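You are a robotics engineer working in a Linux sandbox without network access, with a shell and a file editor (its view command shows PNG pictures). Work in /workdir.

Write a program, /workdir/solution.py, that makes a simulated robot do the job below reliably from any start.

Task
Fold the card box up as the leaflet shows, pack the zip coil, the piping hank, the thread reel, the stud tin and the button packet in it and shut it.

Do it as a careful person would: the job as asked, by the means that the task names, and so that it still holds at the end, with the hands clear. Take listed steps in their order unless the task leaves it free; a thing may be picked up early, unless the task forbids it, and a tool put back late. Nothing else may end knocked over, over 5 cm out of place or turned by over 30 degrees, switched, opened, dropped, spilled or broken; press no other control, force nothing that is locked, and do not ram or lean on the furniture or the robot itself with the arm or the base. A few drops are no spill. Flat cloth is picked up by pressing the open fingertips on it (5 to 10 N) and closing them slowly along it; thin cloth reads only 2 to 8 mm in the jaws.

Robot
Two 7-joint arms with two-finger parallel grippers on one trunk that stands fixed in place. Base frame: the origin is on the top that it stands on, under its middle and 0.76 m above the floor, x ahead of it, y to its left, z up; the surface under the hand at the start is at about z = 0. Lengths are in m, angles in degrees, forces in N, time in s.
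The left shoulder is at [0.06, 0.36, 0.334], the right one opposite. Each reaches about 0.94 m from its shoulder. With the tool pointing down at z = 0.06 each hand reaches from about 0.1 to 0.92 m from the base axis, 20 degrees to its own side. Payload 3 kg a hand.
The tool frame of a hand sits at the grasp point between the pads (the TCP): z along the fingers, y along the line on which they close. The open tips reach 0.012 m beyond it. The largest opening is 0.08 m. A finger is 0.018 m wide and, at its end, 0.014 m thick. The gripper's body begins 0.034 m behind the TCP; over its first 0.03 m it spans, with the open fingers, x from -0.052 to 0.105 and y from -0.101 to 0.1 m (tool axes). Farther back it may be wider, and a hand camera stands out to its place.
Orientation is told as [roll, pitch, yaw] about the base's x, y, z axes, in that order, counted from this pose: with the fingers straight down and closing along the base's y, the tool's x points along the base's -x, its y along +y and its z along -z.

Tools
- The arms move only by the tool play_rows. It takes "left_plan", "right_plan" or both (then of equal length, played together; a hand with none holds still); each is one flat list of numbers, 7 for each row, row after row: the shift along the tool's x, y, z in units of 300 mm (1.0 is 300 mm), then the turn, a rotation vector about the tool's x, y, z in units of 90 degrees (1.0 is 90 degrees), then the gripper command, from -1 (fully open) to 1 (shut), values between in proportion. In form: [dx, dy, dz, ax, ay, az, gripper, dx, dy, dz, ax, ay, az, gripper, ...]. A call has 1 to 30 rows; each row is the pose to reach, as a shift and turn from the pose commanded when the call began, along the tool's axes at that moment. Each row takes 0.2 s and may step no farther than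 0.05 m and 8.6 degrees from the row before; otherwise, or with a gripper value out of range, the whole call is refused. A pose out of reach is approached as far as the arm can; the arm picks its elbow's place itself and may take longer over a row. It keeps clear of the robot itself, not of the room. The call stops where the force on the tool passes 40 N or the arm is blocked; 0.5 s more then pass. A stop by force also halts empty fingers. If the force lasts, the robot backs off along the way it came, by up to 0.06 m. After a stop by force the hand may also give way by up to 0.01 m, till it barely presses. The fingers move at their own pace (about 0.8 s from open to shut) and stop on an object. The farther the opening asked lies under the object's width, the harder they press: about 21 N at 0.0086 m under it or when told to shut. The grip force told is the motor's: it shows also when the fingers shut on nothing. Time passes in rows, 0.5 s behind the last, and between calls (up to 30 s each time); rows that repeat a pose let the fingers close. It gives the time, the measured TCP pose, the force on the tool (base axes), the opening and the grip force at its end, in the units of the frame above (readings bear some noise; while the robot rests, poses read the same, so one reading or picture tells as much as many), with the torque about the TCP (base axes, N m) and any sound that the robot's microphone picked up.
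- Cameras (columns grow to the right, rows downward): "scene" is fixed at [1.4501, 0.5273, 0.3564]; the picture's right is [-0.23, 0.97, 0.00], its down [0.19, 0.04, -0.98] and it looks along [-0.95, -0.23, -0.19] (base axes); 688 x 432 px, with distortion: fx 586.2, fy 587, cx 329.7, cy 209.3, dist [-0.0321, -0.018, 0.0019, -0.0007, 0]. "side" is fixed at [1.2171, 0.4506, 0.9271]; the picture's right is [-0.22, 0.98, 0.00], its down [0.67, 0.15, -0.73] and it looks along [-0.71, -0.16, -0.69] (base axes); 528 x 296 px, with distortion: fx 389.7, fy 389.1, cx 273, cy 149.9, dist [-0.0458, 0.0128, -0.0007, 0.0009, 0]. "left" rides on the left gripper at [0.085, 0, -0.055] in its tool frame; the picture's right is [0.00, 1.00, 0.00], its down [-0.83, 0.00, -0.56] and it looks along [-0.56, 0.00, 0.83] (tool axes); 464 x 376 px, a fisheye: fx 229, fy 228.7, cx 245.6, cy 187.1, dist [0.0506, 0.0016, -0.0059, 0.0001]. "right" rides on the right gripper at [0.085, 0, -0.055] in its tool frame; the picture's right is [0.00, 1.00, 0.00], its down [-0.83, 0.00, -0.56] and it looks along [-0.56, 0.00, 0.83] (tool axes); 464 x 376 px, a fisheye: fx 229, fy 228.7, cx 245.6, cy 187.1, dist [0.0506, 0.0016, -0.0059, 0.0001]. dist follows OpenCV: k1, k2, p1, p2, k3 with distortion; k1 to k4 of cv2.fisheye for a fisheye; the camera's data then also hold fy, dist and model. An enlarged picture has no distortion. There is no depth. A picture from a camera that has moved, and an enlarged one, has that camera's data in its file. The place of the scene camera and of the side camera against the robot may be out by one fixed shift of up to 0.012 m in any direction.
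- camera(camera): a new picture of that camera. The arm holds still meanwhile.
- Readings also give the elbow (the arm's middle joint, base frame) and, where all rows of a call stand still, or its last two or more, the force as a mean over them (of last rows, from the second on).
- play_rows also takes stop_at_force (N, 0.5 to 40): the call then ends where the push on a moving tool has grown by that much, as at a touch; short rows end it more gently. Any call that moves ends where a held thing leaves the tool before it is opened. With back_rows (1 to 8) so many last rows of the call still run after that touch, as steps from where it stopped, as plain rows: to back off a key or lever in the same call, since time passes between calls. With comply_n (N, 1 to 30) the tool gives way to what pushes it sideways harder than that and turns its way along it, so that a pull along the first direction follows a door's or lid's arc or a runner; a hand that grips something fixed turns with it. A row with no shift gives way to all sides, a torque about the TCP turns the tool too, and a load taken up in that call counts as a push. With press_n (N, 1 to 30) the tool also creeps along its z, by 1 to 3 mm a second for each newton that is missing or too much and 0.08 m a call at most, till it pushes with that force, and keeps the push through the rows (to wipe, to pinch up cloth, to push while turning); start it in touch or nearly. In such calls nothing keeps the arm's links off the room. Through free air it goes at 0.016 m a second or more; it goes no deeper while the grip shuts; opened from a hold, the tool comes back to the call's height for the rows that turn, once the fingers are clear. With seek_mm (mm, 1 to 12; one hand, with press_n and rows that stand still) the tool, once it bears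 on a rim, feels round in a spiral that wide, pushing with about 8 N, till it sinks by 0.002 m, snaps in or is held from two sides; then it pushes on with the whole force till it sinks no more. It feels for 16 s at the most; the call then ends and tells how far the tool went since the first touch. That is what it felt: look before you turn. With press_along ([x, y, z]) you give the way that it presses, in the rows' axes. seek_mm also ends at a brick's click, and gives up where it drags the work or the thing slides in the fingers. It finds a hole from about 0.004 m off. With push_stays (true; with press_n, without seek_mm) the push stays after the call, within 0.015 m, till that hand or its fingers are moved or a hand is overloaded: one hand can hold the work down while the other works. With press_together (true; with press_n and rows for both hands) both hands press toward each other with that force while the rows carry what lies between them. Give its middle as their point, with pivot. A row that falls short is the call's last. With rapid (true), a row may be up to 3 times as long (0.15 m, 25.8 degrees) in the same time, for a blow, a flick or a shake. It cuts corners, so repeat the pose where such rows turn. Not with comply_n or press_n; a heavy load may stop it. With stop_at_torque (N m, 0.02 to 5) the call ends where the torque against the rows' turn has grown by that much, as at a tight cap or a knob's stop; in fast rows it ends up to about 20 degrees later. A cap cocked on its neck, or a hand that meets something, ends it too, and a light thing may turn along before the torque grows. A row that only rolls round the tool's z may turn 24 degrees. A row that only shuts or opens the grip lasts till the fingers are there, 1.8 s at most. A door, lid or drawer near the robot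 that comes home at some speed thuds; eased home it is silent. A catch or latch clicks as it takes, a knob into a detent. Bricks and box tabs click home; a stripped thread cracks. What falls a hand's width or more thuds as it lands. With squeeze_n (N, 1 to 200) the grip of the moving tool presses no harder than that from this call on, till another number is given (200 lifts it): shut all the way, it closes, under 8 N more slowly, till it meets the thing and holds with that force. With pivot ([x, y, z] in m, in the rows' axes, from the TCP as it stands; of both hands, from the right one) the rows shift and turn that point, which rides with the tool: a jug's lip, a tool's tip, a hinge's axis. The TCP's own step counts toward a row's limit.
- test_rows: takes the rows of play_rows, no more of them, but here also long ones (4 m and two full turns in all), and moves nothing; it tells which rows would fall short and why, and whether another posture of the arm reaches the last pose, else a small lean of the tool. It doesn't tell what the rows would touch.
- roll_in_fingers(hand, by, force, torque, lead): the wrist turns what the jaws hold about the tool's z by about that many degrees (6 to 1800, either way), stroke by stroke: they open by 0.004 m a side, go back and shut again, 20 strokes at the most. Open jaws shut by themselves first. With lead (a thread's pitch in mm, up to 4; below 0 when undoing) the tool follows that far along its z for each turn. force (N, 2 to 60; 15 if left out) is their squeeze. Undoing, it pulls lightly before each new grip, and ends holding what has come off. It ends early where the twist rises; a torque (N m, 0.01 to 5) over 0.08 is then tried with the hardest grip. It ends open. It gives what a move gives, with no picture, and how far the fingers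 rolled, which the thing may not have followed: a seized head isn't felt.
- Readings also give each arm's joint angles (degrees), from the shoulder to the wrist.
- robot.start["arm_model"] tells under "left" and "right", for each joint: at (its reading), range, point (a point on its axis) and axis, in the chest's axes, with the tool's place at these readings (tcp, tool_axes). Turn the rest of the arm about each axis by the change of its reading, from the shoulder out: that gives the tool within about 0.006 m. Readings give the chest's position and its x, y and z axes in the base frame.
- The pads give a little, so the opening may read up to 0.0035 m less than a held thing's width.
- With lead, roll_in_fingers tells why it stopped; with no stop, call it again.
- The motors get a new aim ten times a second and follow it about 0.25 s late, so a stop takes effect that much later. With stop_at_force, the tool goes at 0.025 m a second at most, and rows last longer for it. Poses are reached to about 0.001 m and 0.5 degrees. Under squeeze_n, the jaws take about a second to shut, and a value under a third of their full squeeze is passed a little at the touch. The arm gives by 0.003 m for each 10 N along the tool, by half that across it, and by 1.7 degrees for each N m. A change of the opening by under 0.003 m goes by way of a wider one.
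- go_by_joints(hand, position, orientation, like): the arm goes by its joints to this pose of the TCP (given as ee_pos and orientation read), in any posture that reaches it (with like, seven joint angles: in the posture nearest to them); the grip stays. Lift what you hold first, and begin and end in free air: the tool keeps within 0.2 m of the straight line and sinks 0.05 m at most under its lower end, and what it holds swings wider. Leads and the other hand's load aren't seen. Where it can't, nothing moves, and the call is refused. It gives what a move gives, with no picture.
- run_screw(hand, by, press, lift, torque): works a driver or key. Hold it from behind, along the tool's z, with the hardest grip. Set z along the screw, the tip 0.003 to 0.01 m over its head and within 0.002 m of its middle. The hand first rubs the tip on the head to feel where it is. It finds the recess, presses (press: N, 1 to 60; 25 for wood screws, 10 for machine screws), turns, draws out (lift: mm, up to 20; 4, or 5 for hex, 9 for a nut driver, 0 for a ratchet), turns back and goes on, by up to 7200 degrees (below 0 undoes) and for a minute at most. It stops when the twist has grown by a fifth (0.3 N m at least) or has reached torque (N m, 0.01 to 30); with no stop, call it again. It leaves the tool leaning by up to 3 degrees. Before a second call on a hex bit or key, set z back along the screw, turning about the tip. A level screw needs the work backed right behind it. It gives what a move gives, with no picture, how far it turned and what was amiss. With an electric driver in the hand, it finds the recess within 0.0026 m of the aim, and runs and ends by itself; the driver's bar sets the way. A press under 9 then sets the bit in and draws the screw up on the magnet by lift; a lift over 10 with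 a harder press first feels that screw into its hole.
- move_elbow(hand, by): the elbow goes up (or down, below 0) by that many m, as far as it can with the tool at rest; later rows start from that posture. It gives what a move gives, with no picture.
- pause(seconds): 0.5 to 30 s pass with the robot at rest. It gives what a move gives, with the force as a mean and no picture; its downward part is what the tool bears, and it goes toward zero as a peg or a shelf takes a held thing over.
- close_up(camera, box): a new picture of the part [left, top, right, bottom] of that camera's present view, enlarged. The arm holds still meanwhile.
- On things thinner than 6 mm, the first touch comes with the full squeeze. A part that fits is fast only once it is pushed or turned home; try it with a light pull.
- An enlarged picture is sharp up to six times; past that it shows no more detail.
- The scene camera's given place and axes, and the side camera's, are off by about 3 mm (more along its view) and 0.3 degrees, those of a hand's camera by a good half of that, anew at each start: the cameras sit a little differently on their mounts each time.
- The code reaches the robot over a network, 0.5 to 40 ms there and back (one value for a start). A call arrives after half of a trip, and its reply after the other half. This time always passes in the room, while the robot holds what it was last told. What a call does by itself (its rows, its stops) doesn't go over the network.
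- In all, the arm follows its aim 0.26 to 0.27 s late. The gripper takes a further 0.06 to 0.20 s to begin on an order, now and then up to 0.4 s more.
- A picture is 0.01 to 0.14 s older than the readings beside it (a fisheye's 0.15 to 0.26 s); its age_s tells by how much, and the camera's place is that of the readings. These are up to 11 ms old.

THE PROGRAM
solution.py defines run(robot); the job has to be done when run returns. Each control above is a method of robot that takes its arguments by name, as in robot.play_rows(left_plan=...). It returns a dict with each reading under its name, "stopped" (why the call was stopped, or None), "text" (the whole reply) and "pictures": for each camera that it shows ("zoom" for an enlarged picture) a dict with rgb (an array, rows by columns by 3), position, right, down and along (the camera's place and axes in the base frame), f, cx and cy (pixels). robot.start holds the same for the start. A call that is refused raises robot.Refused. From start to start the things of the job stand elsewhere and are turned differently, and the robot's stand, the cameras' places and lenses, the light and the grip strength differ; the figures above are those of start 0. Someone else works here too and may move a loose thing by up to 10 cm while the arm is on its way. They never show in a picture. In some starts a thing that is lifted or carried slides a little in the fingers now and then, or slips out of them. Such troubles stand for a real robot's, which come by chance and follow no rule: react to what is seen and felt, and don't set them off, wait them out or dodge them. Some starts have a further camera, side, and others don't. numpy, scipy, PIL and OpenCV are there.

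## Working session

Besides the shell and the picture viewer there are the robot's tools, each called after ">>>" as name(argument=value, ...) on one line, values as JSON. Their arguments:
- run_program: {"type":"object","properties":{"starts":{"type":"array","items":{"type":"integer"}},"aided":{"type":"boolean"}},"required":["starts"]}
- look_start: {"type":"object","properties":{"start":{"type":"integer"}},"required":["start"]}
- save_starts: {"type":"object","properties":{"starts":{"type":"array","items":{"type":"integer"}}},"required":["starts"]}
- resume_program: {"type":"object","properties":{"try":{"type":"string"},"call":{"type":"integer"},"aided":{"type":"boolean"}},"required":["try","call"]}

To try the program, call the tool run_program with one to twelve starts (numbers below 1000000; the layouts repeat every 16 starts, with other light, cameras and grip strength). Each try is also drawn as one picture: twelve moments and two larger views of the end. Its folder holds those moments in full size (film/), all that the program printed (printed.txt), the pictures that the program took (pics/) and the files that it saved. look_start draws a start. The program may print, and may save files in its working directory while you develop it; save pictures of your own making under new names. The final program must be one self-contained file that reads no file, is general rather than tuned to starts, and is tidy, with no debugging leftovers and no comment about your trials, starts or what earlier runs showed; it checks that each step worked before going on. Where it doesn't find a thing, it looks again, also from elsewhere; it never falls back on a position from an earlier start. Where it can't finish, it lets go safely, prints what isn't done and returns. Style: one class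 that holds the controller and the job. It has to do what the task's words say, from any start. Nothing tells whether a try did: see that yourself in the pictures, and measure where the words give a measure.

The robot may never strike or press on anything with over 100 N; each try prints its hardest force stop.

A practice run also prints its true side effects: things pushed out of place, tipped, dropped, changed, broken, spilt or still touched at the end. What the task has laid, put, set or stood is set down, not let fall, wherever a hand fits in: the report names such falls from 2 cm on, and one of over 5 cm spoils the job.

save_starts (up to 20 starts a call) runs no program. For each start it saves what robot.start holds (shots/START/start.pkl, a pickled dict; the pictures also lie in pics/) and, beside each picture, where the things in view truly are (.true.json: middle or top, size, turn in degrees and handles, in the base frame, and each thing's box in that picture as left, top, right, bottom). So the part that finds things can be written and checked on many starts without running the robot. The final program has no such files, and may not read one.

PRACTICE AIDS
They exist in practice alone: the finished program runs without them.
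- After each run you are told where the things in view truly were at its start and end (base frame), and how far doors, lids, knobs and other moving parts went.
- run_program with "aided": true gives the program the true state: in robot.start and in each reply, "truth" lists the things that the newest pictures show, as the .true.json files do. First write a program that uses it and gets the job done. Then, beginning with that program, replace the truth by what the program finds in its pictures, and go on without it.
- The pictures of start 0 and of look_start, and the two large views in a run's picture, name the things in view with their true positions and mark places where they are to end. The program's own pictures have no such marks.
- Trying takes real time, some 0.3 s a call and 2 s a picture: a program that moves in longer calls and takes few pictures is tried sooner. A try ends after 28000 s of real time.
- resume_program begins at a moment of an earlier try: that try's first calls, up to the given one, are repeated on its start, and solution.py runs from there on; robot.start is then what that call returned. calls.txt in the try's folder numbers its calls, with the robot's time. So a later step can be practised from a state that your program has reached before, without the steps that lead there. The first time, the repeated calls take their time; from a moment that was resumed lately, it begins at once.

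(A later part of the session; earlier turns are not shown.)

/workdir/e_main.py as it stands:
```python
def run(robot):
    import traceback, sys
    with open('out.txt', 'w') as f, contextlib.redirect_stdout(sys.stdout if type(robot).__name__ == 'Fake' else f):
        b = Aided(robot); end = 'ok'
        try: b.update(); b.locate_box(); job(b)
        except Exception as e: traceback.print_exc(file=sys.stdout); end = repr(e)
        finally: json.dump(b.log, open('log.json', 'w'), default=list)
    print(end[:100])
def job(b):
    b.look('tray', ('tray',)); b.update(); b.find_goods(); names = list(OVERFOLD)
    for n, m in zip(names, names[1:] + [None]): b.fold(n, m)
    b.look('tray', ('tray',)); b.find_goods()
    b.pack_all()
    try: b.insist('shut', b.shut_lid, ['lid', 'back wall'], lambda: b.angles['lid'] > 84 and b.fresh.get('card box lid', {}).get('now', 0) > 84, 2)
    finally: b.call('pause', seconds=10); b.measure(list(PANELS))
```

```bash
cd /workdir && wc -l src/*.py aid.py e_main.py fake.py && cat src/1_arm.py
```

```text
  227 src/1_arm.py
  405 src/2_card.py
  500 src/4_motion.py
  277 src/6_job.py
    2 src/9_run.py
   83 aid.py
   15 e_main.py
   45 fake.py
 1554 total
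"""Folds a card mailer box as its leaflet shows, packs five sewing notions in it and shuts it.

The box has its own frame: origin under the middle of its floor, X from the lid towards the front wall, Y towards the
right side, Z up. Its place on the table is (x, y, yaw). Every fold is described in that frame as a list of options
for the hand that works and for the hand that holds the card down. The controller looks for a place at which both arms
can carry out one pair of options, slides the box there, folds, and checks the result in its pictures.
"""
import contextlib
import functools
import itertools
import re

import cv2
import numpy as np
from scipy import ndimage, sparse
from scipy.sparse.csgraph import dijkstra
from scipy.spatial.transform import Rotation

X, Y, Z = np.eye(3)
HANDS = ("left", "right")
OTHER = {"left": "right", "right": "left"}
DOWN = np.diag([-1.0, 1.0, -1.0])


# ---------------------------------------------------------------------------------------------------------- geometry

def turn(axis, degrees):
    x, y, z = axis
    k = np.array([[0, -z, y], [z, 0, -x], [-y, x, 0]]) / (x * x + y * y + z * z) ** 0.5
    a = np.radians(degrees)
    return np.eye(3) + np.sin(a) * k + (1 - np.cos(a)) * k @ k


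def cross(a, b):
    return a[..., [1, 2, 0]] * b[..., [2, 0, 1]] - a[..., [2, 0, 1]] * b[..., [1, 2, 0]]


def dot(a, b):
    return np.einsum("...i,...i", a, b)


def norm(a):
    return np.sqrt(dot(a, a))


def unit(a):
    return a / norm(a)[..., None]


def block_distance(points, block):
    """Signed distance of points from a block (rotation, shift, low corner, high corner)."""
    rotation, shift, low, high = block
    x, y, z = np.abs(rotation.T @ (points - shift).reshape(-1, 3).T - (low + high)[:, None] / 2) - (high - low)[:, None] / 2
    outside = np.sqrt(np.maximum(x, 0) ** 2 + np.maximum(y, 0) ** 2 + np.maximum(z, 0) ** 2)
    return (outside + np.minimum(np.maximum(np.maximum(x, y), z), 0)).reshape(points.shape[:-1])


def sphere_gap(a, a_radii, b, b_radii):
    """Least distance between two sets of spheres, less what the robot itself keeps between its parts."""
    square = (a * a).sum(-1)[..., :, None] + (b * b).sum(-1)[..., None, :] - 2 * a @ np.swapaxes(b, -1, -2)
    return (np.sqrt(np.maximum(square, 0)) - a_radii[:, None] - b_radii).min((-1, -2)) - 0.022


def place_frame(place):
    return turn(Z, place[2]), np.array([place[0], place[1], 0.0])


def place_span(a, b):
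    """How far apart two places are, a turn counted by the way that the walls make."""
    d = np.abs(np.asarray(a) - b)
    return np.hypot(d[..., 0], d[..., 1]) + 0.002 * d[..., 2]


def place_line(a, b, step):
    return a + (b - a) * np.linspace(0, 1, int(place_span(a, b) / step) + 2)[:, None]


# -------------------------------------------------------------------------------------------------------------- arms

LINK_A = (0, 0, 0, 0.0825, -0.0825, 0, 0.088)
LINK_D = (0.333, 0, 0.316, 0, 0.384, 0, 0)
LINK_TWIST = np.radians([0, -90, 90, 90, -90, 90, 90])
TOOL = np.array([[-1, 0, 0, 0], [0, -1, 0, 0], [0, 0, 1, 0.207], [0, 0, 0, 1]])
FOOT = {"left": np.array([0.06, 0.36, 0.001]), "right": np.array([0.06, -0.36, 0.001])}
SIGNS = {"left": np.array([-1, 1, -1, -1, -1, -1, -1]), "right": np.array([1, 1, 1, -1, 1, -1, 1])}
OFFSETS = np.array([0, 0, 0, 0, 0, 180, 0])
LIMITS = {hand: np.radians([[-164, -99, -164, -174, -164, 1, low], [164, 99, 164, -6, 164, 213, low + 328]])
          for hand, low in (("left", -119), ("right", -209))}
PARKED = {"left": np.radians([(35, -25, 0, -135, 0, 110, 30), (75, -20, 0, -125, 0, 105, 60), (0, -15, 0, -105, 0, 90, 0)]),
          "right": np.radians([(30, -25, 0, -115, 0, 90, 0), (45, -20, 0, -95, 0, 75, 0), (0, -30, 0, -115, 0, 85, 0)])}

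# Spheres that cover the right arm (link, x, y, z, radius); link 7 is the hand. The left arm is its mirror image.
SPHERES = np.array(
    [(0, 0, -.08, 0, .055), (0, 0, -.03, 0, .06), (0, 0, 0, -.12, .06), (0, 0, 0, -.17, .06),
     (1, 0, 0, .03, .055), (1, 0, 0, .08, .055), (1, 0, -.06, .03, .055), (1, 0, -.12, 0, .055), (1, 0, -.17, 0, .055),
     (2, 0, 0, -.06, .05), (2, 0, 0, -.1, .06), (2, .08, .06, 0, .052), (2, .08, .02, 0, .052),
     (3, 0, 0, .02, .052), (3, 0, 0, .06, .052), (3, -.08, .095, 0, .055), (3, -.08, .06, 0, .052),
     (4, 0, .03, 0, .05), (4, 0, .082, 0, .05), (4, 0, 0, -.22, .052), (4, 0, .052, -.18, .04), (4, 0, .08, -.14, .032),
     (4, 0, .087, -.1, .032), (4, 0, .093, -.055, .034),
     (5, 0, 0, .009, .05), (5, .088, .035, 0, .045), (5, .088, 0, 0, .045), (5, .088, -.03, 0, .045),
     (7, 0, 0, -.127, .045), (7, .085, 0, -.06, .024), (7, .055, 0, -.085, .022), (7, -.034, 0, -.055, .021)]
    + [(7, 0, y, z, .028) for y in (-.078, -.04, 0, .04, .078) for z in (-.055, -.08)])
LINK = SPHERES[:, 0].astype(int)
RADII = SPHERES[:, 4].astype(np.float32)
SHOULDER, ARM, WRIST, PALM = LINK <= 1, LINK >= 2, LINK >= 4, LINK == 7
MIRROR = np.where(((LINK % 2 == 0) | PALM)[:, None], [1, -1, 1], [1, 1, -1])
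SPHERE_MAP = {hand: np.einsum("nk,nj->kjn", np.eye(8)[LINK], np.c_[SPHERES[:, 1:4] * mirror, np.ones(len(LINK))])
              .reshape(32, -1).astype(np.float32) for hand, mirror in (("left", MIRROR), ("right", 1))}


def joint_frames(hand, joints):
    """The frames of the seven links and of the tool, for any stack of postures."""
    joints = np.asarray(joints)
    links = np.zeros(joints.shape + (4, 4))
    c, s, ca, sa = np.cos(joints), np.sin(joints), np.cos(LINK_TWIST), np.sin(LINK_TWIST)
    links[..., 0, 0], links[..., 0, 1], links[..., 0, 3], links[..., 3, 3] = c, -s, LINK_A, 1
    links[..., 1, 0], links[..., 1, 1], links[..., 1, 2], links[..., 1, 3] = s * ca, c * ca, -sa, -sa * LINK_D
    links[..., 2, 0], links[..., 2, 1], links[..., 2, 2], links[..., 2, 3] = s * sa, c * sa, ca, ca * LINK_D
    links[..., 0, :3, 3] += FOOT[hand]
    frames = list(itertools.accumulate(np.moveaxis(links, -3, 0), np.matmul))
    return np.stack(frames + [frames[-1] @ TOOL], -3)


def arm_spheres(hand, joints):
    rows = np.swapaxes(joint_frames(hand, joints)[..., :3, :], -2, -3).astype(np.float32)
    return np.swapaxes((rows.reshape(-1, 32) @ SPHERE_MAP[hand]).reshape(*rows.shape[:-2], -1), -1, -2)


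def tip_spheres(points, rotations, width):
    """Spheres of 0.014 m radius round the fingers."""
    local = np.array([(0, side * (width / 2 + out), z) for side in (1, -1) for out, z in ((0.006, 0.0), (0.013, -0.02))])
    return points[..., None, :] + local @ np.swapaxes(rotations, -1, -2)


def solve_arm(hand, points, rotations, step):
    """Postures that reach the poses, for angles of the last joint `step` degrees apart, with the index of their pose."""
    low, high = LIMITS[hand]
    grid, inwards = np.arange(low[6], high[6], np.radians(step)), FOOT[hand] + 0.333 * Z - points + 0.207 * rotations[..., 2]
    in_plane = np.arctan2(-dot(rotations[..., 1], inwards), dot(rotations[..., 0], inwards))
    index, q7 = np.repeat(np.arange(len(points)), len(grid)), (grid + (in_plane[:, None] - low[6]) % np.radians(step)).ravel()
    x7, y7, z7 = -rotations[index, :, 0], -rotations[index, :, 1], rotations[index, :, 2]
    c7, s7 = np.cos(q7)[:, None], np.sin(q7)[:, None]
    x6, y6, z6 = c7 * x7 - s7 * y7, -z7, s7 * x7 + c7 * y7
    to_shoulder = FOOT[hand] + 0.333 * Z - (points[index] - 0.207 * z7 - 0.088 * x6)
    reach, upper, lower = norm(to_shoulder), np.hypot(0.316, 0.0825), np.hypot(0.384, 0.0825)
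    found = []
    with np.errstate(invalid="ignore"):
        q4 = (np.arccos((upper ** 2 + lower ** 2 - reach ** 2) / (2 * upper * lower))
              + np.arctan2(0.316, 0.0825) + np.arctan2(0.384, 0.0825) - 2 * np.pi)
        lean = np.arctan2(0.0825, 0.384) + np.arccos((reach ** 2 + lower ** 2 - upper ** 2) / (2 * reach * lower))
        along, across = dot(to_shoulder, x6), dot(to_shoulder, y6)
        spread = np.arccos(-reach * np.cos(lean) / np.hypot(along, across))
        c4, s4 = np.cos(q4)[:, None], np.sin(q4)[:, None]
        for wrist in (1, -1):
            q6 = (np.arctan2(along, across) + wrist * spread + 0.5) % (2 * np.pi) - 0.5
            c6, s6 = np.cos(q6)[:, None], np.sin(q6)[:, None]
            z5, x5 = s6 * x6 + c6 * y6, c6 * x6 - s6 * y6
            x4 = unit(to_shoulder - dot(to_shoulder, z5)[:, None] * z5)
            q5 = np.arctan2(-dot(x5, cross(x4, z5)), dot(x5, x4))
            x3, z3 = c4 * x4 - s4 * z5, s4 * x4 + c4 * z5
            for shoulder in (1, -1):
                q1 = np.arctan2(shoulder * z3[:, 1], shoulder * z3[:, 0])
                z2 = np.stack([-np.sin(q1), np.cos(q1), 0 * q1], 1)
                q3 = np.arctan2(dot(x3, z2), dot(x3, cross(z2, z3)))
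                found.append(np.stack([q1, shoulder * np.arccos(z3[:, 2]), q3, q4, q5, q6, q7], 1))
    joints = np.vstack(found)
    good = ((joints > low) & (joints < high)).all(1) & (np.abs(joints[:, [0, 2, 4]]) < [2.0, 1.35, 2.2]).all(1)
    return joints[good], np.tile(index, 4)[good]


def follow(hand, joints, points, rotations):
    """Where rows take the postures on their way to the poses, and by how much they miss."""
    for _ in range(4):
        frames = joint_frames(hand, joints)
        axes, tool = frames[:, :7, :3, 2], frames[:, 7]
        jacobian = np.concatenate([cross(axes, tool[:, None, :3, 3] - frames[:, :7, :3, 3]), axes], 2)
        error = np.c_[points - tool[:, :3, 3], cross(np.swapaxes(tool[:, :3, :3], 1, 2), np.swapaxes(rotations, 1, 2)).sum(1) / 2]
        square = np.swapaxes(jacobian, 1, 2) @ jacobian + 1e-4 * np.eye(6)
        joints = joints + (jacobian @ np.linalg.solve(square, error[..., None]))[..., 0]
    return joints, np.abs(error).max(1)


# -------------------------------------------------------------------------------------------------------------- hand

TIP = 0.0123
PAD = 0.0145
BODY = np.array(
    [(side * x, y, z) for y in np.linspace(-0.1, 0.1, 21) for side in (1, -1)
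     for x, z in ((.006, -.0345), (.019, -.0345), (.023, -.046), (.026, -.06), (.027, -.08), (.028, -.105))]
    + [(0, y, z) for y in (-0.101, 0.101) for z in (-.046, -.06, -.08, -.1)]
    + [(x, y, z) for y in (-0.016, 0, 0.016) for x, z in ((-.052, -.045), (-.04, -.045), (-.052, -.06), (-.052, -.081), (.075, -.063),
                                                          (.096, -.049), (.11, -.069), (.06, -.077), (.04, -.087))])


def finger_points(width, step=0.0115):
    """Points on the two fingers at an opening, in the tool's frame."""
    points = []
    for z in np.arange(TIP, -0.0346, -step):
        outer = PAD + np.clip((-0.0055 - z) * 0.55, 0, 0.0105)
        inner, half = (0.0, 0.009) if z > -0.0056 else (outer - 0.011, 0.01)
        points += [(x, y, z) for x in (-half, half) for y in np.linspace(inner, outer, 4)] + [(0, outer, z)]
    points = np.array(points) + Y * width / 2
    return np.vstack([points, points * [1, -1, 1]])


SHUT_FINGERS = finger_points(0, 0.0015)


def lowest_point(points):
    """The middle of the lowest of the points."""
    bottom = points[:, 2].min()
    return np.r_[points[points[:, 2] < bottom + 0.001, :2].mean(0), bottom]


def pointing_down(closing):
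    return np.stack([cross(closing, -Z), closing, -Z], 1)


def leanings(yaws, pitches, rolls=(0,)):
    return [(turn(Z, yaw) @ DOWN @ turn(X, roll) @ turn(Y, pitch), abs(pitch) + abs(roll))
            for yaw in yaws for pitch in pitches for roll in rolls]


def above(point, height=0.115):
    return np.r_[point[:2], max(height, point[2] + 0.03)]
```

```bash
cd /workdir && cat src/2_card.py
```

```text
# -------------------------------------------------------------------------------------------------------------- card

def rectangle(x0, x1, y0, y1):
    return [(x0, y0), (x1, y0), (x1, y1), (x0, y1)]


def blank():
    """The panels of the flat blank, in mm: parent, a point of the crease, the way out from it, outline."""
    panels = {"floor": (None, (0, 0), (1, 0), rectangle(-86.5, 86.5, -101.5, 101.5)),
              "front wall": ("floor", (86.5, 0), (1, 0), rectangle(86.5, 139.5, -103, 103)),
              "wall top": ("front wall", (139.5, 0), (1, 0), rectangle(139.5, 146.5, -99, 99)),
              "inner wall": ("wall top", (146.5, 0), (1, 0), rectangle(146.5, 197.5, -98, 98)),
              "back wall": ("floor", (-86.5, 0), (-1, 0), rectangle(-139.5, -86.5, -103, 103)),
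              "lid": ("back wall", (-139.5, 0), (-1, 0), rectangle(-304, -139.5, -96, 96)),
              "tuck": ("lid", (-302.5, 0), (-1, 0), [(-302.5, -93), (-302.5, 93), (-353, 82), (-353, -82)])}
    for side, s in (("left", -1), ("right", 1)):
        panels[f"{side} side"] = ("floor", (0, 101.5 * s), (0, s), rectangle(-83.5, 83.5, 101.5 * s, 154.5 * s))
        panels[f"{side} wing"] = ("lid", (-238, 96 * s), (0, s),
                                  [(-146, 96 * s), (-299, 96 * s), (-281, 143.5 * s), (-195, 143.5 * s)])
        for end, e in (("front", 1), ("back", -1)):
            outline = [(83.5, 104.5), (143, 104.5), (143, 143), (124, 153), (83.5, 153)]
            panels[f"{side} {end} ear"] = (f"{side} side", (83.5 * e, 128.7 * s), (e, 0), [(x * e, y * s) for x, y in outline])
    return {name: (parent, np.r_[point, 1.5] / 1000, np.r_[way, 0.0], np.array(outline) / 1000)
            for name, (parent, point, way, outline) in panels.items()}


PANELS = blank()
SIDES = ("left side", "right side")
CARD = 0.003
WALL = 0.053
BOUNDS = {name: (np.r_[outline.min(0), 0], np.r_[outline.max(0), CARD]) for name, (*_, outline) in PANELS.items()}
# A wall that is raised by the edge of a panel farther out: the second crease and that panel.
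CHAINS = {"front wall": ("wall top", "inner wall"), "back wall": ("lid", "lid")}
SLOT_X, SLOT_SPAN = 0.0808, 0.074
LIFT = 52
# The folds in their order: how far the hand takes each, how the card then comes to rest, and the least that will do.
EARS = ("left front ear", "right front ear", "left back ear", "right back ear")
FOLDS = ([(name, 176, {name: 88}, 72) for name in SIDES] + [(name, 150, {name: 76}, 60) for name in EARS[:2]]
         + [(name, 125, {name: 90}, 83) for name in EARS[2:]]
         + [("front wall", 115, {"front wall": 44, "wall top": 13, "inner wall": 0}, 30),
            ("inner wall", 180, dict.fromkeys(("front wall", "wall top", "inner wall", *SIDES, *EARS[:2]), 90), 80),
            ("tuck", 182, {"tuck": 90}, 70), ("left wing", 182, {"left wing": 90}, 85), ("right wing", 182, {"right wing": 90}, 85),
            ("back wall", 125, {"back wall": 44, "lid": 14}, 30)])
OVERFOLD, SPRUNG, LEAST = ({fold[0]: fold[i] for fold in FOLDS} for i in (1, 2, 3))


def panel_frames(angles):
    """Rotation and shift of every panel in the box's frame."""
    frames = {}
    for name, (parent, point, way, _) in PANELS.items():
        if parent is None:
            frames[name] = np.eye(3), np.zeros(3)
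        else:
            fold, (rotation, shift) = turn((way[1], -way[0], 0), angles.get(name, 0)), frames[parent]
            frames[name] = rotation @ fold, shift + rotation @ (point - fold @ point)
    return frames


def raised_blocks(angles):
    return {name: (rotation, shift, *BOUNDS[name]) for name, (rotation, shift) in panel_frames(angles).items()
            if rotation[2, 2] < 0.995}


def crease(name, angles):
    """A point of a panel's crease, the crease's axis, and the way out and the normal that the panel has unfolded."""
    parent, point, way, _ = PANELS[name]
    rotation, shift = panel_frames(angles)[parent]
    return shift + rotation @ point, rotation @ cross(way, Z), rotation @ way, rotation @ Z


def reach_of(name):
    """How far the edge by which a panel is raised lies from its crease."""
    _, point, way, _ = PANELS[name]
    return ((PANELS[CHAINS.get(name, (name,))[-1]][3] - point[:2]) @ way[:2]).max()


def card_rim(angles):
    """Points along the edges of all panels."""
    points = []
    for name, (rotation, shift) in panel_frames(angles).items():
        outline = np.c_[PANELS[name][3], np.full(len(PANELS[name][3]), CARD / 2)]
        for a, b in zip(outline, np.roll(outline, -1, 0)):
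            points.append(shift + np.linspace(a, b, int(norm(b - a) / 0.035) + 1, endpoint=False) @ rotation.T)
    return np.vstack(points)


def hand_room(points, rotation, width, blocks, touched=()):
    """Clearance of the hand from the table and from raised panels; the fingers may meet those in `touched`."""
    cloud = np.vstack([BODY, finger_points(width)]) @ rotation.T
    body = np.arange(len(cloud)) < len(BODY)
    room = points[..., 2] + cloud[body, 2].min() - 0.004
    for name, (frame, shift, low, high) in blocks.items():
        top = shift[2] + np.maximum(frame[2] * low, frame[2] * high).sum()
        near = (cloud[:, 2] + points[..., 2].min() < top + 0.012) & (body | (name not in touched))
        if near.any():
            room = np.minimum(room, block_distance(points[..., None, :] + cloud[near], (frame, shift, low, high)).min(-1))
    return room


def first_touch(cloud, way, name, angles):
    """How far the points go along a way till they meet a panel (NaN if they pass it)."""
    (rotation, shift), (low, high) = panel_frames(angles)[name], BOUNDS[name]
    local, way = (cloud - shift) @ rotation, way @ rotation
    way = np.where(np.abs(way) < 1e-9, 1e-9, way)
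    a, b = (low - local) / way, (high - local) / way
    enter, leave = np.minimum(a, b).max(1), np.maximum(a, b).min(1)
    return enter[enter <= leave].min() if (enter <= leave).any() else np.nan


# ------------------------------------------------------------------------------------------------ how folds are made

def option(poses, merit, **details):
    """One way for a hand to do a step: it comes down on the first of the poses, passes through the others and rises."""
    first, last = ([(above(point), rotation)] for point, rotation in (poses[0], poses[-1]))
    return dict(poses=first + poses + last * (len(poses) > 1), merit=merit, **details)


def bundle(options, width=0.0):
    return dict(options=options, width=width, merit=np.array([o["merit"] for o in options]),
                points=np.array([[p for p, _ in o["poses"]] for o in options]),
                rotations=np.array([[r for _, r in o["poses"]] for o in options]))


def hold_options(spots, states, yaws=range(0, 360, 45)):
    """Shut fingers pressing the card on the table at one of the spots (x, y, merit), clear of the card in all states.

    A side that stands loose may be leaned outwards a little.
    """
    blocks = [raised_blocks({**state, **{side: 70 for side in SIDES if 70 < state[side] == states[0][side] and states[0]["front wall"] < 80}})
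              for state in states]
    options = []
    for rotation, lean in leanings(yaws, (-35, -20, 0, 20, 35), (0, -14, 14) if "tuck" in blocks[0] else (0,)):
        points = np.array([(x, y, CARD) for x, y, _ in spots]) - lowest_point(SHUT_FINGERS @ rotation.T)
        rooms = np.min([hand_room(points, rotation, 0, b) for b in blocks], 0)
        merits = np.minimum(hand_room(points, rotation, 0, raised_blocks(states[0])) - 0.002, 0) + np.minimum(rooms, 0.01) - 0.0002 * lean
        options += [option([(point, rotation)], spot[2] + merit) for point, room, merit, spot in zip(points, rooms, merits, spots) if room > 0.004]
    return bundle(options)


def clamp_options(states, spots):
    """Jaws that pinch a side wall at one of the spots (x, y, merit) and lean out of the way of the lid."""
    options, blocks = [], [raised_blocks(state) for state in states]
    for (x, y, merit), flip, lean in itertools.product(spots, (1, -1), (0, 15, 30, 42, 54)):
        pose = np.array([x, y, 0.043]), turn(Y, lean) @ pointing_down(flip * Y)
        room = min(hand_room(*pose, 0.01, b, (SIDES[y > 0],)) for b in blocks)
        if room > 0.003:
            options.append(option([pose], merit + min(room, 0.01), pinch=True))
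    return bundle(options, 0.03)


def flap_state(angles, name, angle):
    if name in CHAINS:
        return {**angles, CHAINS[name][1]: 0, name: min(angle, 90), CHAINS[name][0]: max(angle - 90, 0)}
    return {**angles, name: angle}


def edge_height(name, angle):
    a = np.radians(angle)
    return CARD / 2 + reach_of(name) * np.sin(a) - CARD / 2 * np.cos(a)


def flap_pose(angles, name, style, angle):
    """The pose of the shut hand when it has pushed a flap up by its edge, and then over, to that angle."""
    point, axis, out, _ = crease(name, angles)
    lean = style["lean"] * np.interp(angle, [45, 110], [0.5 * (name == "back wall"), 1])
    rotation, along = turn(axis, -lean) @ style["upright"], style["along"]
    cloud = SHUT_FINGERS @ rotation.T
    sole = cloud[SHUT_FINGERS[:, 2] > TIP - 0.0001]
    lead = lowest_point(sole[sole @ out < (sole @ out).min() + 0.001])
    foot, length, a = (point + axis * along) * [1, 1, 0], reach_of(name), np.radians(angle)
    state, panel = flap_state(angles, name, angle), CHAINS.get(name, (name,))[-1]
    if name in CHAINS and angle > 90:
        radial, normal = Z * np.sin(a) + out * np.cos(a), out * np.sin(a) - Z * np.cos(a)
        return foot + Z * (WALL + CARD / 2) + radial * (length - WALL - 0.014) + normal * 0.002 - lead, rotation
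    deepest = 0.016 if name in CHAINS else 0.009
    bite = np.interp(angle, [33, 55], [min(edge_height(name, angles[name]) - 0.0005, deepest), deepest])
    height = min(edge_height(name, min(angle, 90)) - bite, length - 0.0125)
    lever = length - np.interp(angle, [135, 165], [0.011, 0.011 if name in SIDES else 0.018])
    pressed = CARD / 2 + lever * np.sin(a)
    if angle > 90:
        height = min(height, pressed)
    if angle <= 120:
        start = foot + out * (length + 0.05) + Z * height - lead
        return start - out * first_touch(start + cloud - Z * 0.0005, -out, panel, state), rotation
    start = foot + out * lever * np.cos(a) * min(1, height / pressed) + Z * 0.1 - lead
    return start - Z * first_touch(start + cloud, -Z, panel, state), rotation


def flap_job(angles, name):
    """Raising a flat flap: one pair of bundles for each point of its edge, the holder in line with it."""
    (point, axis, out, _), goal = crease(name, angles), OVERFOLD[name]
    alongs, backs, asides = {"side": ((-0.055, 0, 0.055), (0.1, 0.135, 0.168), (0,)),
                             "wall": ((-0.055, 0, 0.055), (0.125, 0.145, 0.16), (-0.02, 0, 0.02)),
                             "tuck": ((-0.05, 0, 0.05), (0.125, 0.145), (-0.035, 0, 0.035)),
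                             "wing": ((0,), (0.1, 0.13, 0.16), (-0.015, 0, 0.015))}[name.split()[-1]]
    keys = (20, 40, 57, 74, 90, (90 + goal) / 2) if name == "back wall" else (45, 90, (90 + goal) / 2)[:2 + (name in CHAINS)]
    keys = [angles[name]] + [key for key in keys if key > angles[name] + 5] + [goal]
    states = [flap_state(angles, name, key) for key in keys]
    blocks = [raised_blocks(state) for state in states]
    touched = [other for other in PANELS if name in (other, PANELS[other][0])] + list(CHAINS.get(name, ())) + ["tuck"]
    rotations = [(turn(out, lean) @ pointing_down(flip * axis), -0.0002 * abs(lean))
                 for flip in (1, -1) for lean in (-15, -8, 0, 8, 15)]
    if name not in CHAINS:
        rotations += [(turn(out, lean) @ pointing_down(flip * out), -0.0002 * abs(lean) - 0.008)
                      for flip in (1, -1) for lean in (-40, -30, -15, 0, 15, 30, 40)]
    pairs = []
    for along in alongs:
        options = []
        for (upright, merit), lean in itertools.product(rotations, (0, 15, 32) if name in CHAINS else (0,) if name in SIDES else (0, 15)):
            style = dict(upright=upright, along=along, lean=lean)
            poses = [flap_pose(angles, name, style, key) for key in keys]
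            poses[0] = poses[0][0] + out * 0.006, poses[0][1]
            if np.isfinite([p for p, _ in poses]).all():
                room = min(hand_room(*pose, 0, b, touched) for pose, b in zip(poses, blocks))
                if room > 0.002:
                    options.append(option(poses + poses[-3:-2], merit + min(room, 0.01), style=style))
        held = [(*(point + axis * (along + aside) - out * back)[:2], -0.2 * abs(aside) - 0.05 * back) for back in backs for aside in asides]
        clamped = [(x, y, -0.05 * abs(axis[1] * along - y)) for x in (0.02, 0.045) for y in (-0.1015, 0.1015)]
        hold = clamp_options(states, clamped) if name == "back wall" else hold_options(held, states)
        pairs.append((bundle(options), hold))
    return dict(pairs=pairs, states=states + [flap_state(angles, name, angle) for angle in (20, 70) if angle > angles[name]],
                yaws=(50, 999) if PANELS[name][0] == "lid" else (-999, 999))


def ear_state(angles, name, angle, side_angle=85):
    return {**angles, name: angle, PANELS[name][0]: side_angle}


def ear_pose(angles, name, style, angle, side_angle=85):
    """The pose of the hand that pinches an ear by its top edge and so also holds its side nearly upright."""
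    side, point, way, _ = PANELS[name]
    (rotation, shift), up = panel_frames(ear_state(angles, name, angle, side_angle))[name], PANELS[side][2]
    axes = np.stack([cross(style["flip"] * Z, -up), style["flip"] * Z, -up], 1) @ turn(Y, style["lean"])
    return shift + rotation @ (point + 0.044 * way + 0.017 * up), rotation @ axes


def crimp_pose(name, style, ahead, inward):
    """The pose of jaws that straddle a side wall, so far ahead of a back ear's crease and so far inside the wall."""
    side, point, *_ = PANELS[name]
    return np.array([point[0] + ahead, 0, 0.042]) + PANELS[side][2] * (0.1015 - inward), ear_pose({}, name, style, 0, 90)[1]


def ear_job(angles, name):
    keys = np.linspace(min(angles[name], 80), OVERFOLD[name], 5)
    states = [ear_state(angles, name, key) for key in keys]
    blocks = [raised_blocks(state) for state in states]
    options = []
    for flip, lean in itertools.product((1, -1), (-14, 0, 14)):
        style = dict(flip=flip, lean=lean)
        poses = [ear_pose(angles, name, style, key) for key in keys]
        if name in EARS[2:]:
            poses += [poses[2], crimp_pose(name, style, -0.04, 0.015), crimp_pose(name, style, 0.033, 0)]
        if min(hand_room(*pose, CARD, b, (name, PANELS[name][0])) for pose, b in zip(poses, blocks + blocks[2:])) > 0.002:
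            options.append(option(poses + poses[-2 if name in EARS[2:] else -3:][:1], -0.0005 * abs(lean), style=style))
    hinge = crease(name, angles)[0][:2]
    flat = [x for x, panel in ((-0.22, "lid"), (-0.17, "lid"), (-0.115, "back wall"), (-0.05, "floor"), (0, "floor"), (0.05, "floor"),
                               (0.115, "front wall"), (0.17, "inner wall")) if panel not in blocks[0]]
    spots = [(x, y, 0) for x in flat for y in (-0.07, 0, 0.07) if 0.16 < norm(hinge - (x, y)) < 0.32]
    return dict(pairs=[(bundle(options, 0.05), hold_options(spots, states[::4], range(0, 360, 60)))], states=states[::2])


def jaw_pose(upright, along, x, z, width, tilt=0):
    """The pose of a hand across the front wall whose pad nearer the lid has its lower edge at (x, z); lengths in mm."""
    lean = turn(Y, -tilt)
    return (np.array([x, along, z]) + lean[:, 0] * width / 2) / 1000 + lean[:, 2] * TIP, lean @ upright


def squeeze_pose(upright, along, width, tilt):
    """The pose of jaws whose outer pad backs the front wall. Tilted, they draw the inner wall upwards as they close."""
    c, s = np.cos(np.radians(tilt)), np.sin(np.radians(tilt))
    return jaw_pose(upright, along, 88 - width * c + 17.5 * s, 42 - width * s - 17.5 * c, width, tilt)


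def roll_path(angles):
    """The way (x, z, opening) of the jaw that raises the front wall and takes the inner wall over the ears and down.

    It first presses close to the creases, so that the wall top's gives way before the inner wall's does.
    """
    over = [(76, 57, 64), (74, 55, 64), (54, 56, 64), (52, 45, 56), (52, 42, 39), (54, 30, 37), (58, 21, 33)]
    wall, top, inner = (angles[name] for name in ("front wall", "wall top", "inner wall"))
    if wall > 80 and top + inner > 135:
        return [(50, 66, 56), (50, 45, 50)] + over[-2:]
    walls, bends = np.radians(np.linspace(wall, 90, 6)), np.radians([0, top, top + inner])
    if top + inner < 35:
        x, z = 86.5 + np.cos(walls[:, None] + bends) @ (53, 7, 51) + 14.5, np.sin(walls[:, None] + bends) @ (53, 7, 51) - 17
        rise = [(x[0] + 12, z[0], 64), *zip(x, z, [64] * 6), (94, 78, 64), (87, 74, 64), (81, 68, 64)]
    else:
        a = np.c_[walls, walls + np.radians(min(top + 0.7 * inner, 95))]
        x, z = 86.5 + np.cos(a) @ (53, 20) + 14.5, 1.5 + np.sin(a) @ (53, 20) + 1.5
        rise = [(x[0] + 12, z[0] + 10, 64), *zip(x, z, [64] * 6)][:-1]
    return rise + over


def roll_job(angles):
    path, options = roll_path(angles), []
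    for flip, along in itertools.product((1, -1), (-20, 0, 20)):
        upright = pointing_down(flip * X)
        poses = [jaw_pose(upright, along, *path[i]) for i in (0, len(path) // 3, -4)]
        poses += [squeeze_pose(upright, along, 41, 22), jaw_pose(upright, along, 83.5, 10, 0)]
        options.append(option(poses, -abs(along) * 0.0001, along=along))
    state = flap_state(angles, "front wall", 180)
    spots = [(x, y, 0.05 * x - 0.1 * abs(y)) for x in (-0.23, -0.17, -0.115) for y in (-0.06, 0, 0.06)]
    return dict(pairs=[(bundle(options, 0.064), hold_options(spots, [state]))], states=[state], pressed=0.09)


def lift_pose(angles, wing, style, angle):
    """The pose of the hand that lifts the lid by a wing, which may turn in its jaws."""
    rotation, shift = panel_frames({**flap_state(angles, "back wall", angle), wing: 90})[wing]
    lean = np.interp(angle, [0, LIFT], style["leans"])
    return shift + rotation @ (PANELS[wing][1] + 0.042 * PANELS[wing][2] + 0.015 * X), turn(Y, lean) @ pointing_down(style["flip"] * Y)


def lift_job(angles):
    """Breaking the back wall's crease; the holder stands on the side of the wing that is lifted."""
    keys = (angles["back wall"], LIFT / 2, LIFT)
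    states = [flap_state(angles, "back wall", key) for key in keys]
    pairs = []
    for wing, y in (("left wing", -0.1015), ("right wing", 0.1015)):
        options = []
        for flip, leans in itertools.product((1, -1), itertools.product((-35, -15, 0), (8, 20))):
            style = dict(flip=flip, leans=leans)
            poses = [lift_pose(angles, wing, style, key) for key in keys]
            if min(hand_room(*pose, CARD, raised_blocks(state), (wing,)) for pose, state in zip(poses, states)) > 0.002:
                options.append(option(poses, 0.0001 * (leans[1] - leans[0]), style=style, wing=wing))
        pairs.append((bundle(options, 0.04), clamp_options(states, [(x, y, -0.1 * x) for x in (-0.04, -0.015, 0.01)])))
    return dict(pairs=pairs, states=states)


def fold_job(angles, name):
    if name == "back wall" and angles[name] < 8:
        return lift_job(angles)
    return roll_job(angles) if name == "inner wall" else (ear_job if name in EARS else flap_job)(angles, name)


def shut_path(angles):
    """The way (x, z, tilt) of the open hand that shuts the lid: the rear finger pushes it, the front one steers the tuck in."""
    wall, lid = angles["back wall"], angles["lid"]
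    stages = np.vstack([np.linspace((wall, lid, 152), (90, min(lid, 12) + 8, 150), 6), [(92, 35, 122), (90, 52, 110)]])
    a, b, r = np.radians(stages[:, 0]), np.radians(stages[:, :2].sum(1)), stages[:, 2]
    x, z = -86.5 - WALL * 1000 * np.cos(a) - r * np.cos(b), WALL * 1000 * np.sin(a) + r * np.sin(b) - 16 * (r > 140)
    rise = [(x[0] - 24, z[0] + 62, 0), (x[0] - 24, z[0], 0), *zip(x, z, [0] * 6 + [-4, -4])]
    steer = [(x, 56.1 + (x + 88) / np.tan(np.radians(lid)), tilt)
             for x, lid, tilt in ((-9.5, 58, -4), (-9.5, 66, -7), (-9.5, 75, -7), (-2, 77, -7), (11, 79, -3), (12, 90, 0))]
    return rise + steer


def shut_pose(style, x, z, tilt):
    point, lean = jaw_pose(np.eye(3), style["along"], x, z, 80, tilt)
    return point - lowest_point(SHUT_FINGERS @ style["upright"].T) - Z * TIP, lean @ style["upright"]


def shut_job(angles):
    path, options = shut_path(angles), []
    for flip, lean, along in itertools.product((1, -1), (-8, 0, 12, 22), (-40, 0, 40)):
        style = dict(upright=turn(X, flip * lean) @ pointing_down(flip * X), along=along)
        options.append(dict(poses=[shut_pose(style, *path[i]) for i in (0, 1, 5, 8, -4, -1)], style=style,
                            merit=-0.0005 * abs(lean) - 0.0001 * abs(along)))
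    return dict(pairs=[(bundle(options, 0.08), None)], pressed=0.085,
                states=[angles] + [{**angles, "back wall": 85, "lid": lid} for lid in (15, 50)])


# What is packed, in order: its width between the jaws, its other side (None if it is round), its height, its spot in the box.
GOODS = {"thread reel": (0.038, None, 0.028, (-0.001, 0.012)),
         "piping hank": (0.052, 0.066, 0.024, (-0.037, -0.043)),
         "button packet": (0.055, 0.040, 0.024, (-0.048, 0.041)),
         "zip coil": (0.050, None, 0.026, (0.041, -0.043)),
         "stud tin": (0.050, None, 0.022, (0.041, 0.043))}
GRIP_HEIGHT = 0.024


def pack_job(angles, name, packed):
    """Setting a thing down in the box. Only the left hand reaches all of the tray; near its own foot it has to lean."""
    width, length, height, spot = GOODS[name]
    options, blocks = [], raised_blocks(angles)
    for other in packed:
        half = np.array([GOODS[other][1] or GOODS[other][0], GOODS[other][0], 0]) / 2
        blocks[other] = np.eye(3), np.r_[GOODS[other][3], CARD], -half, half + Z * GOODS[other][2]
    foot = np.array([(x * (length or 0.8 * width) / 2, y * width / 2, -GRIP_HEIGHT) for x in (1, -1) for y in (1, -1)])
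    for flip, pitch, roll in itertools.product((1, -1), (0, -14, 14), (0, -10, 10, -19, 19)):
        tilt = turn(X, roll) @ turn(Y, pitch)
        rotation, point = tilt @ pointing_down(flip * Y), np.r_[spot, CARD] - tilt[2] @ foot[(foot @ tilt[2]).argmin()] * Z
        point[:2] += tilt[:2, 2] * (GRIP_HEIGHT - height / 2)
        rooms = [hand_room(point + Z * rise, rotation, width + 0.009, blocks, packed) for rise in (0, 0.003, 0.045, 0.09)]
        if min(rooms[1:]) > 0.002:
            options.append(option([(point + Z * 0.003 * (rooms[0] < 0.002), rotation)], -0.0008 * np.hypot(pitch, roll)))
    return dict(pairs=[(bundle(options, 0.06), None)], states=[angles], hands=("left",), yaws=(-115, 115))


def grip_options(angles):
    """Grips by which the box can be slid: across the two slots while it is flat, then on a wall."""
    grips = []
    if max(angles["left side"], angles["right side"]) < 55:
        for rotation, lean in leanings((0, 180), (-42, -33, 33, 42)):
            point = np.array([SLOT_X, 0, CARD]) - lowest_point(finger_points(0.079, 0.003) @ rotation.T)
            grips.append(dict(pose=(point, rotation), merit=0, panel="floor", width=0.079))
    for name in (side for side in SIDES if angles[side] >= 55):
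        point, axis, out, _ = crease(name, angles)
        inwards = turn(axis, 0 if angles["inner wall"] > 80 else 2.5)
        for along, flip, lean in itertools.product((-0.04, 0, 0.04), (1, -1), (-30, -15, 0, 15, 30)):
            grips.append(dict(pose=(point + inwards @ Z * 0.042 + axis * along, inwards @ turn(out, lean) @ pointing_down(flip * out)),
                              merit=-0.0002 * abs(lean), panel=name, width=0.044))
    blocks = raised_blocks(angles)
    return [g for g in grips if hand_room(*g["pose"], g["width"], blocks, (g["panel"],)) > 0.002]
```

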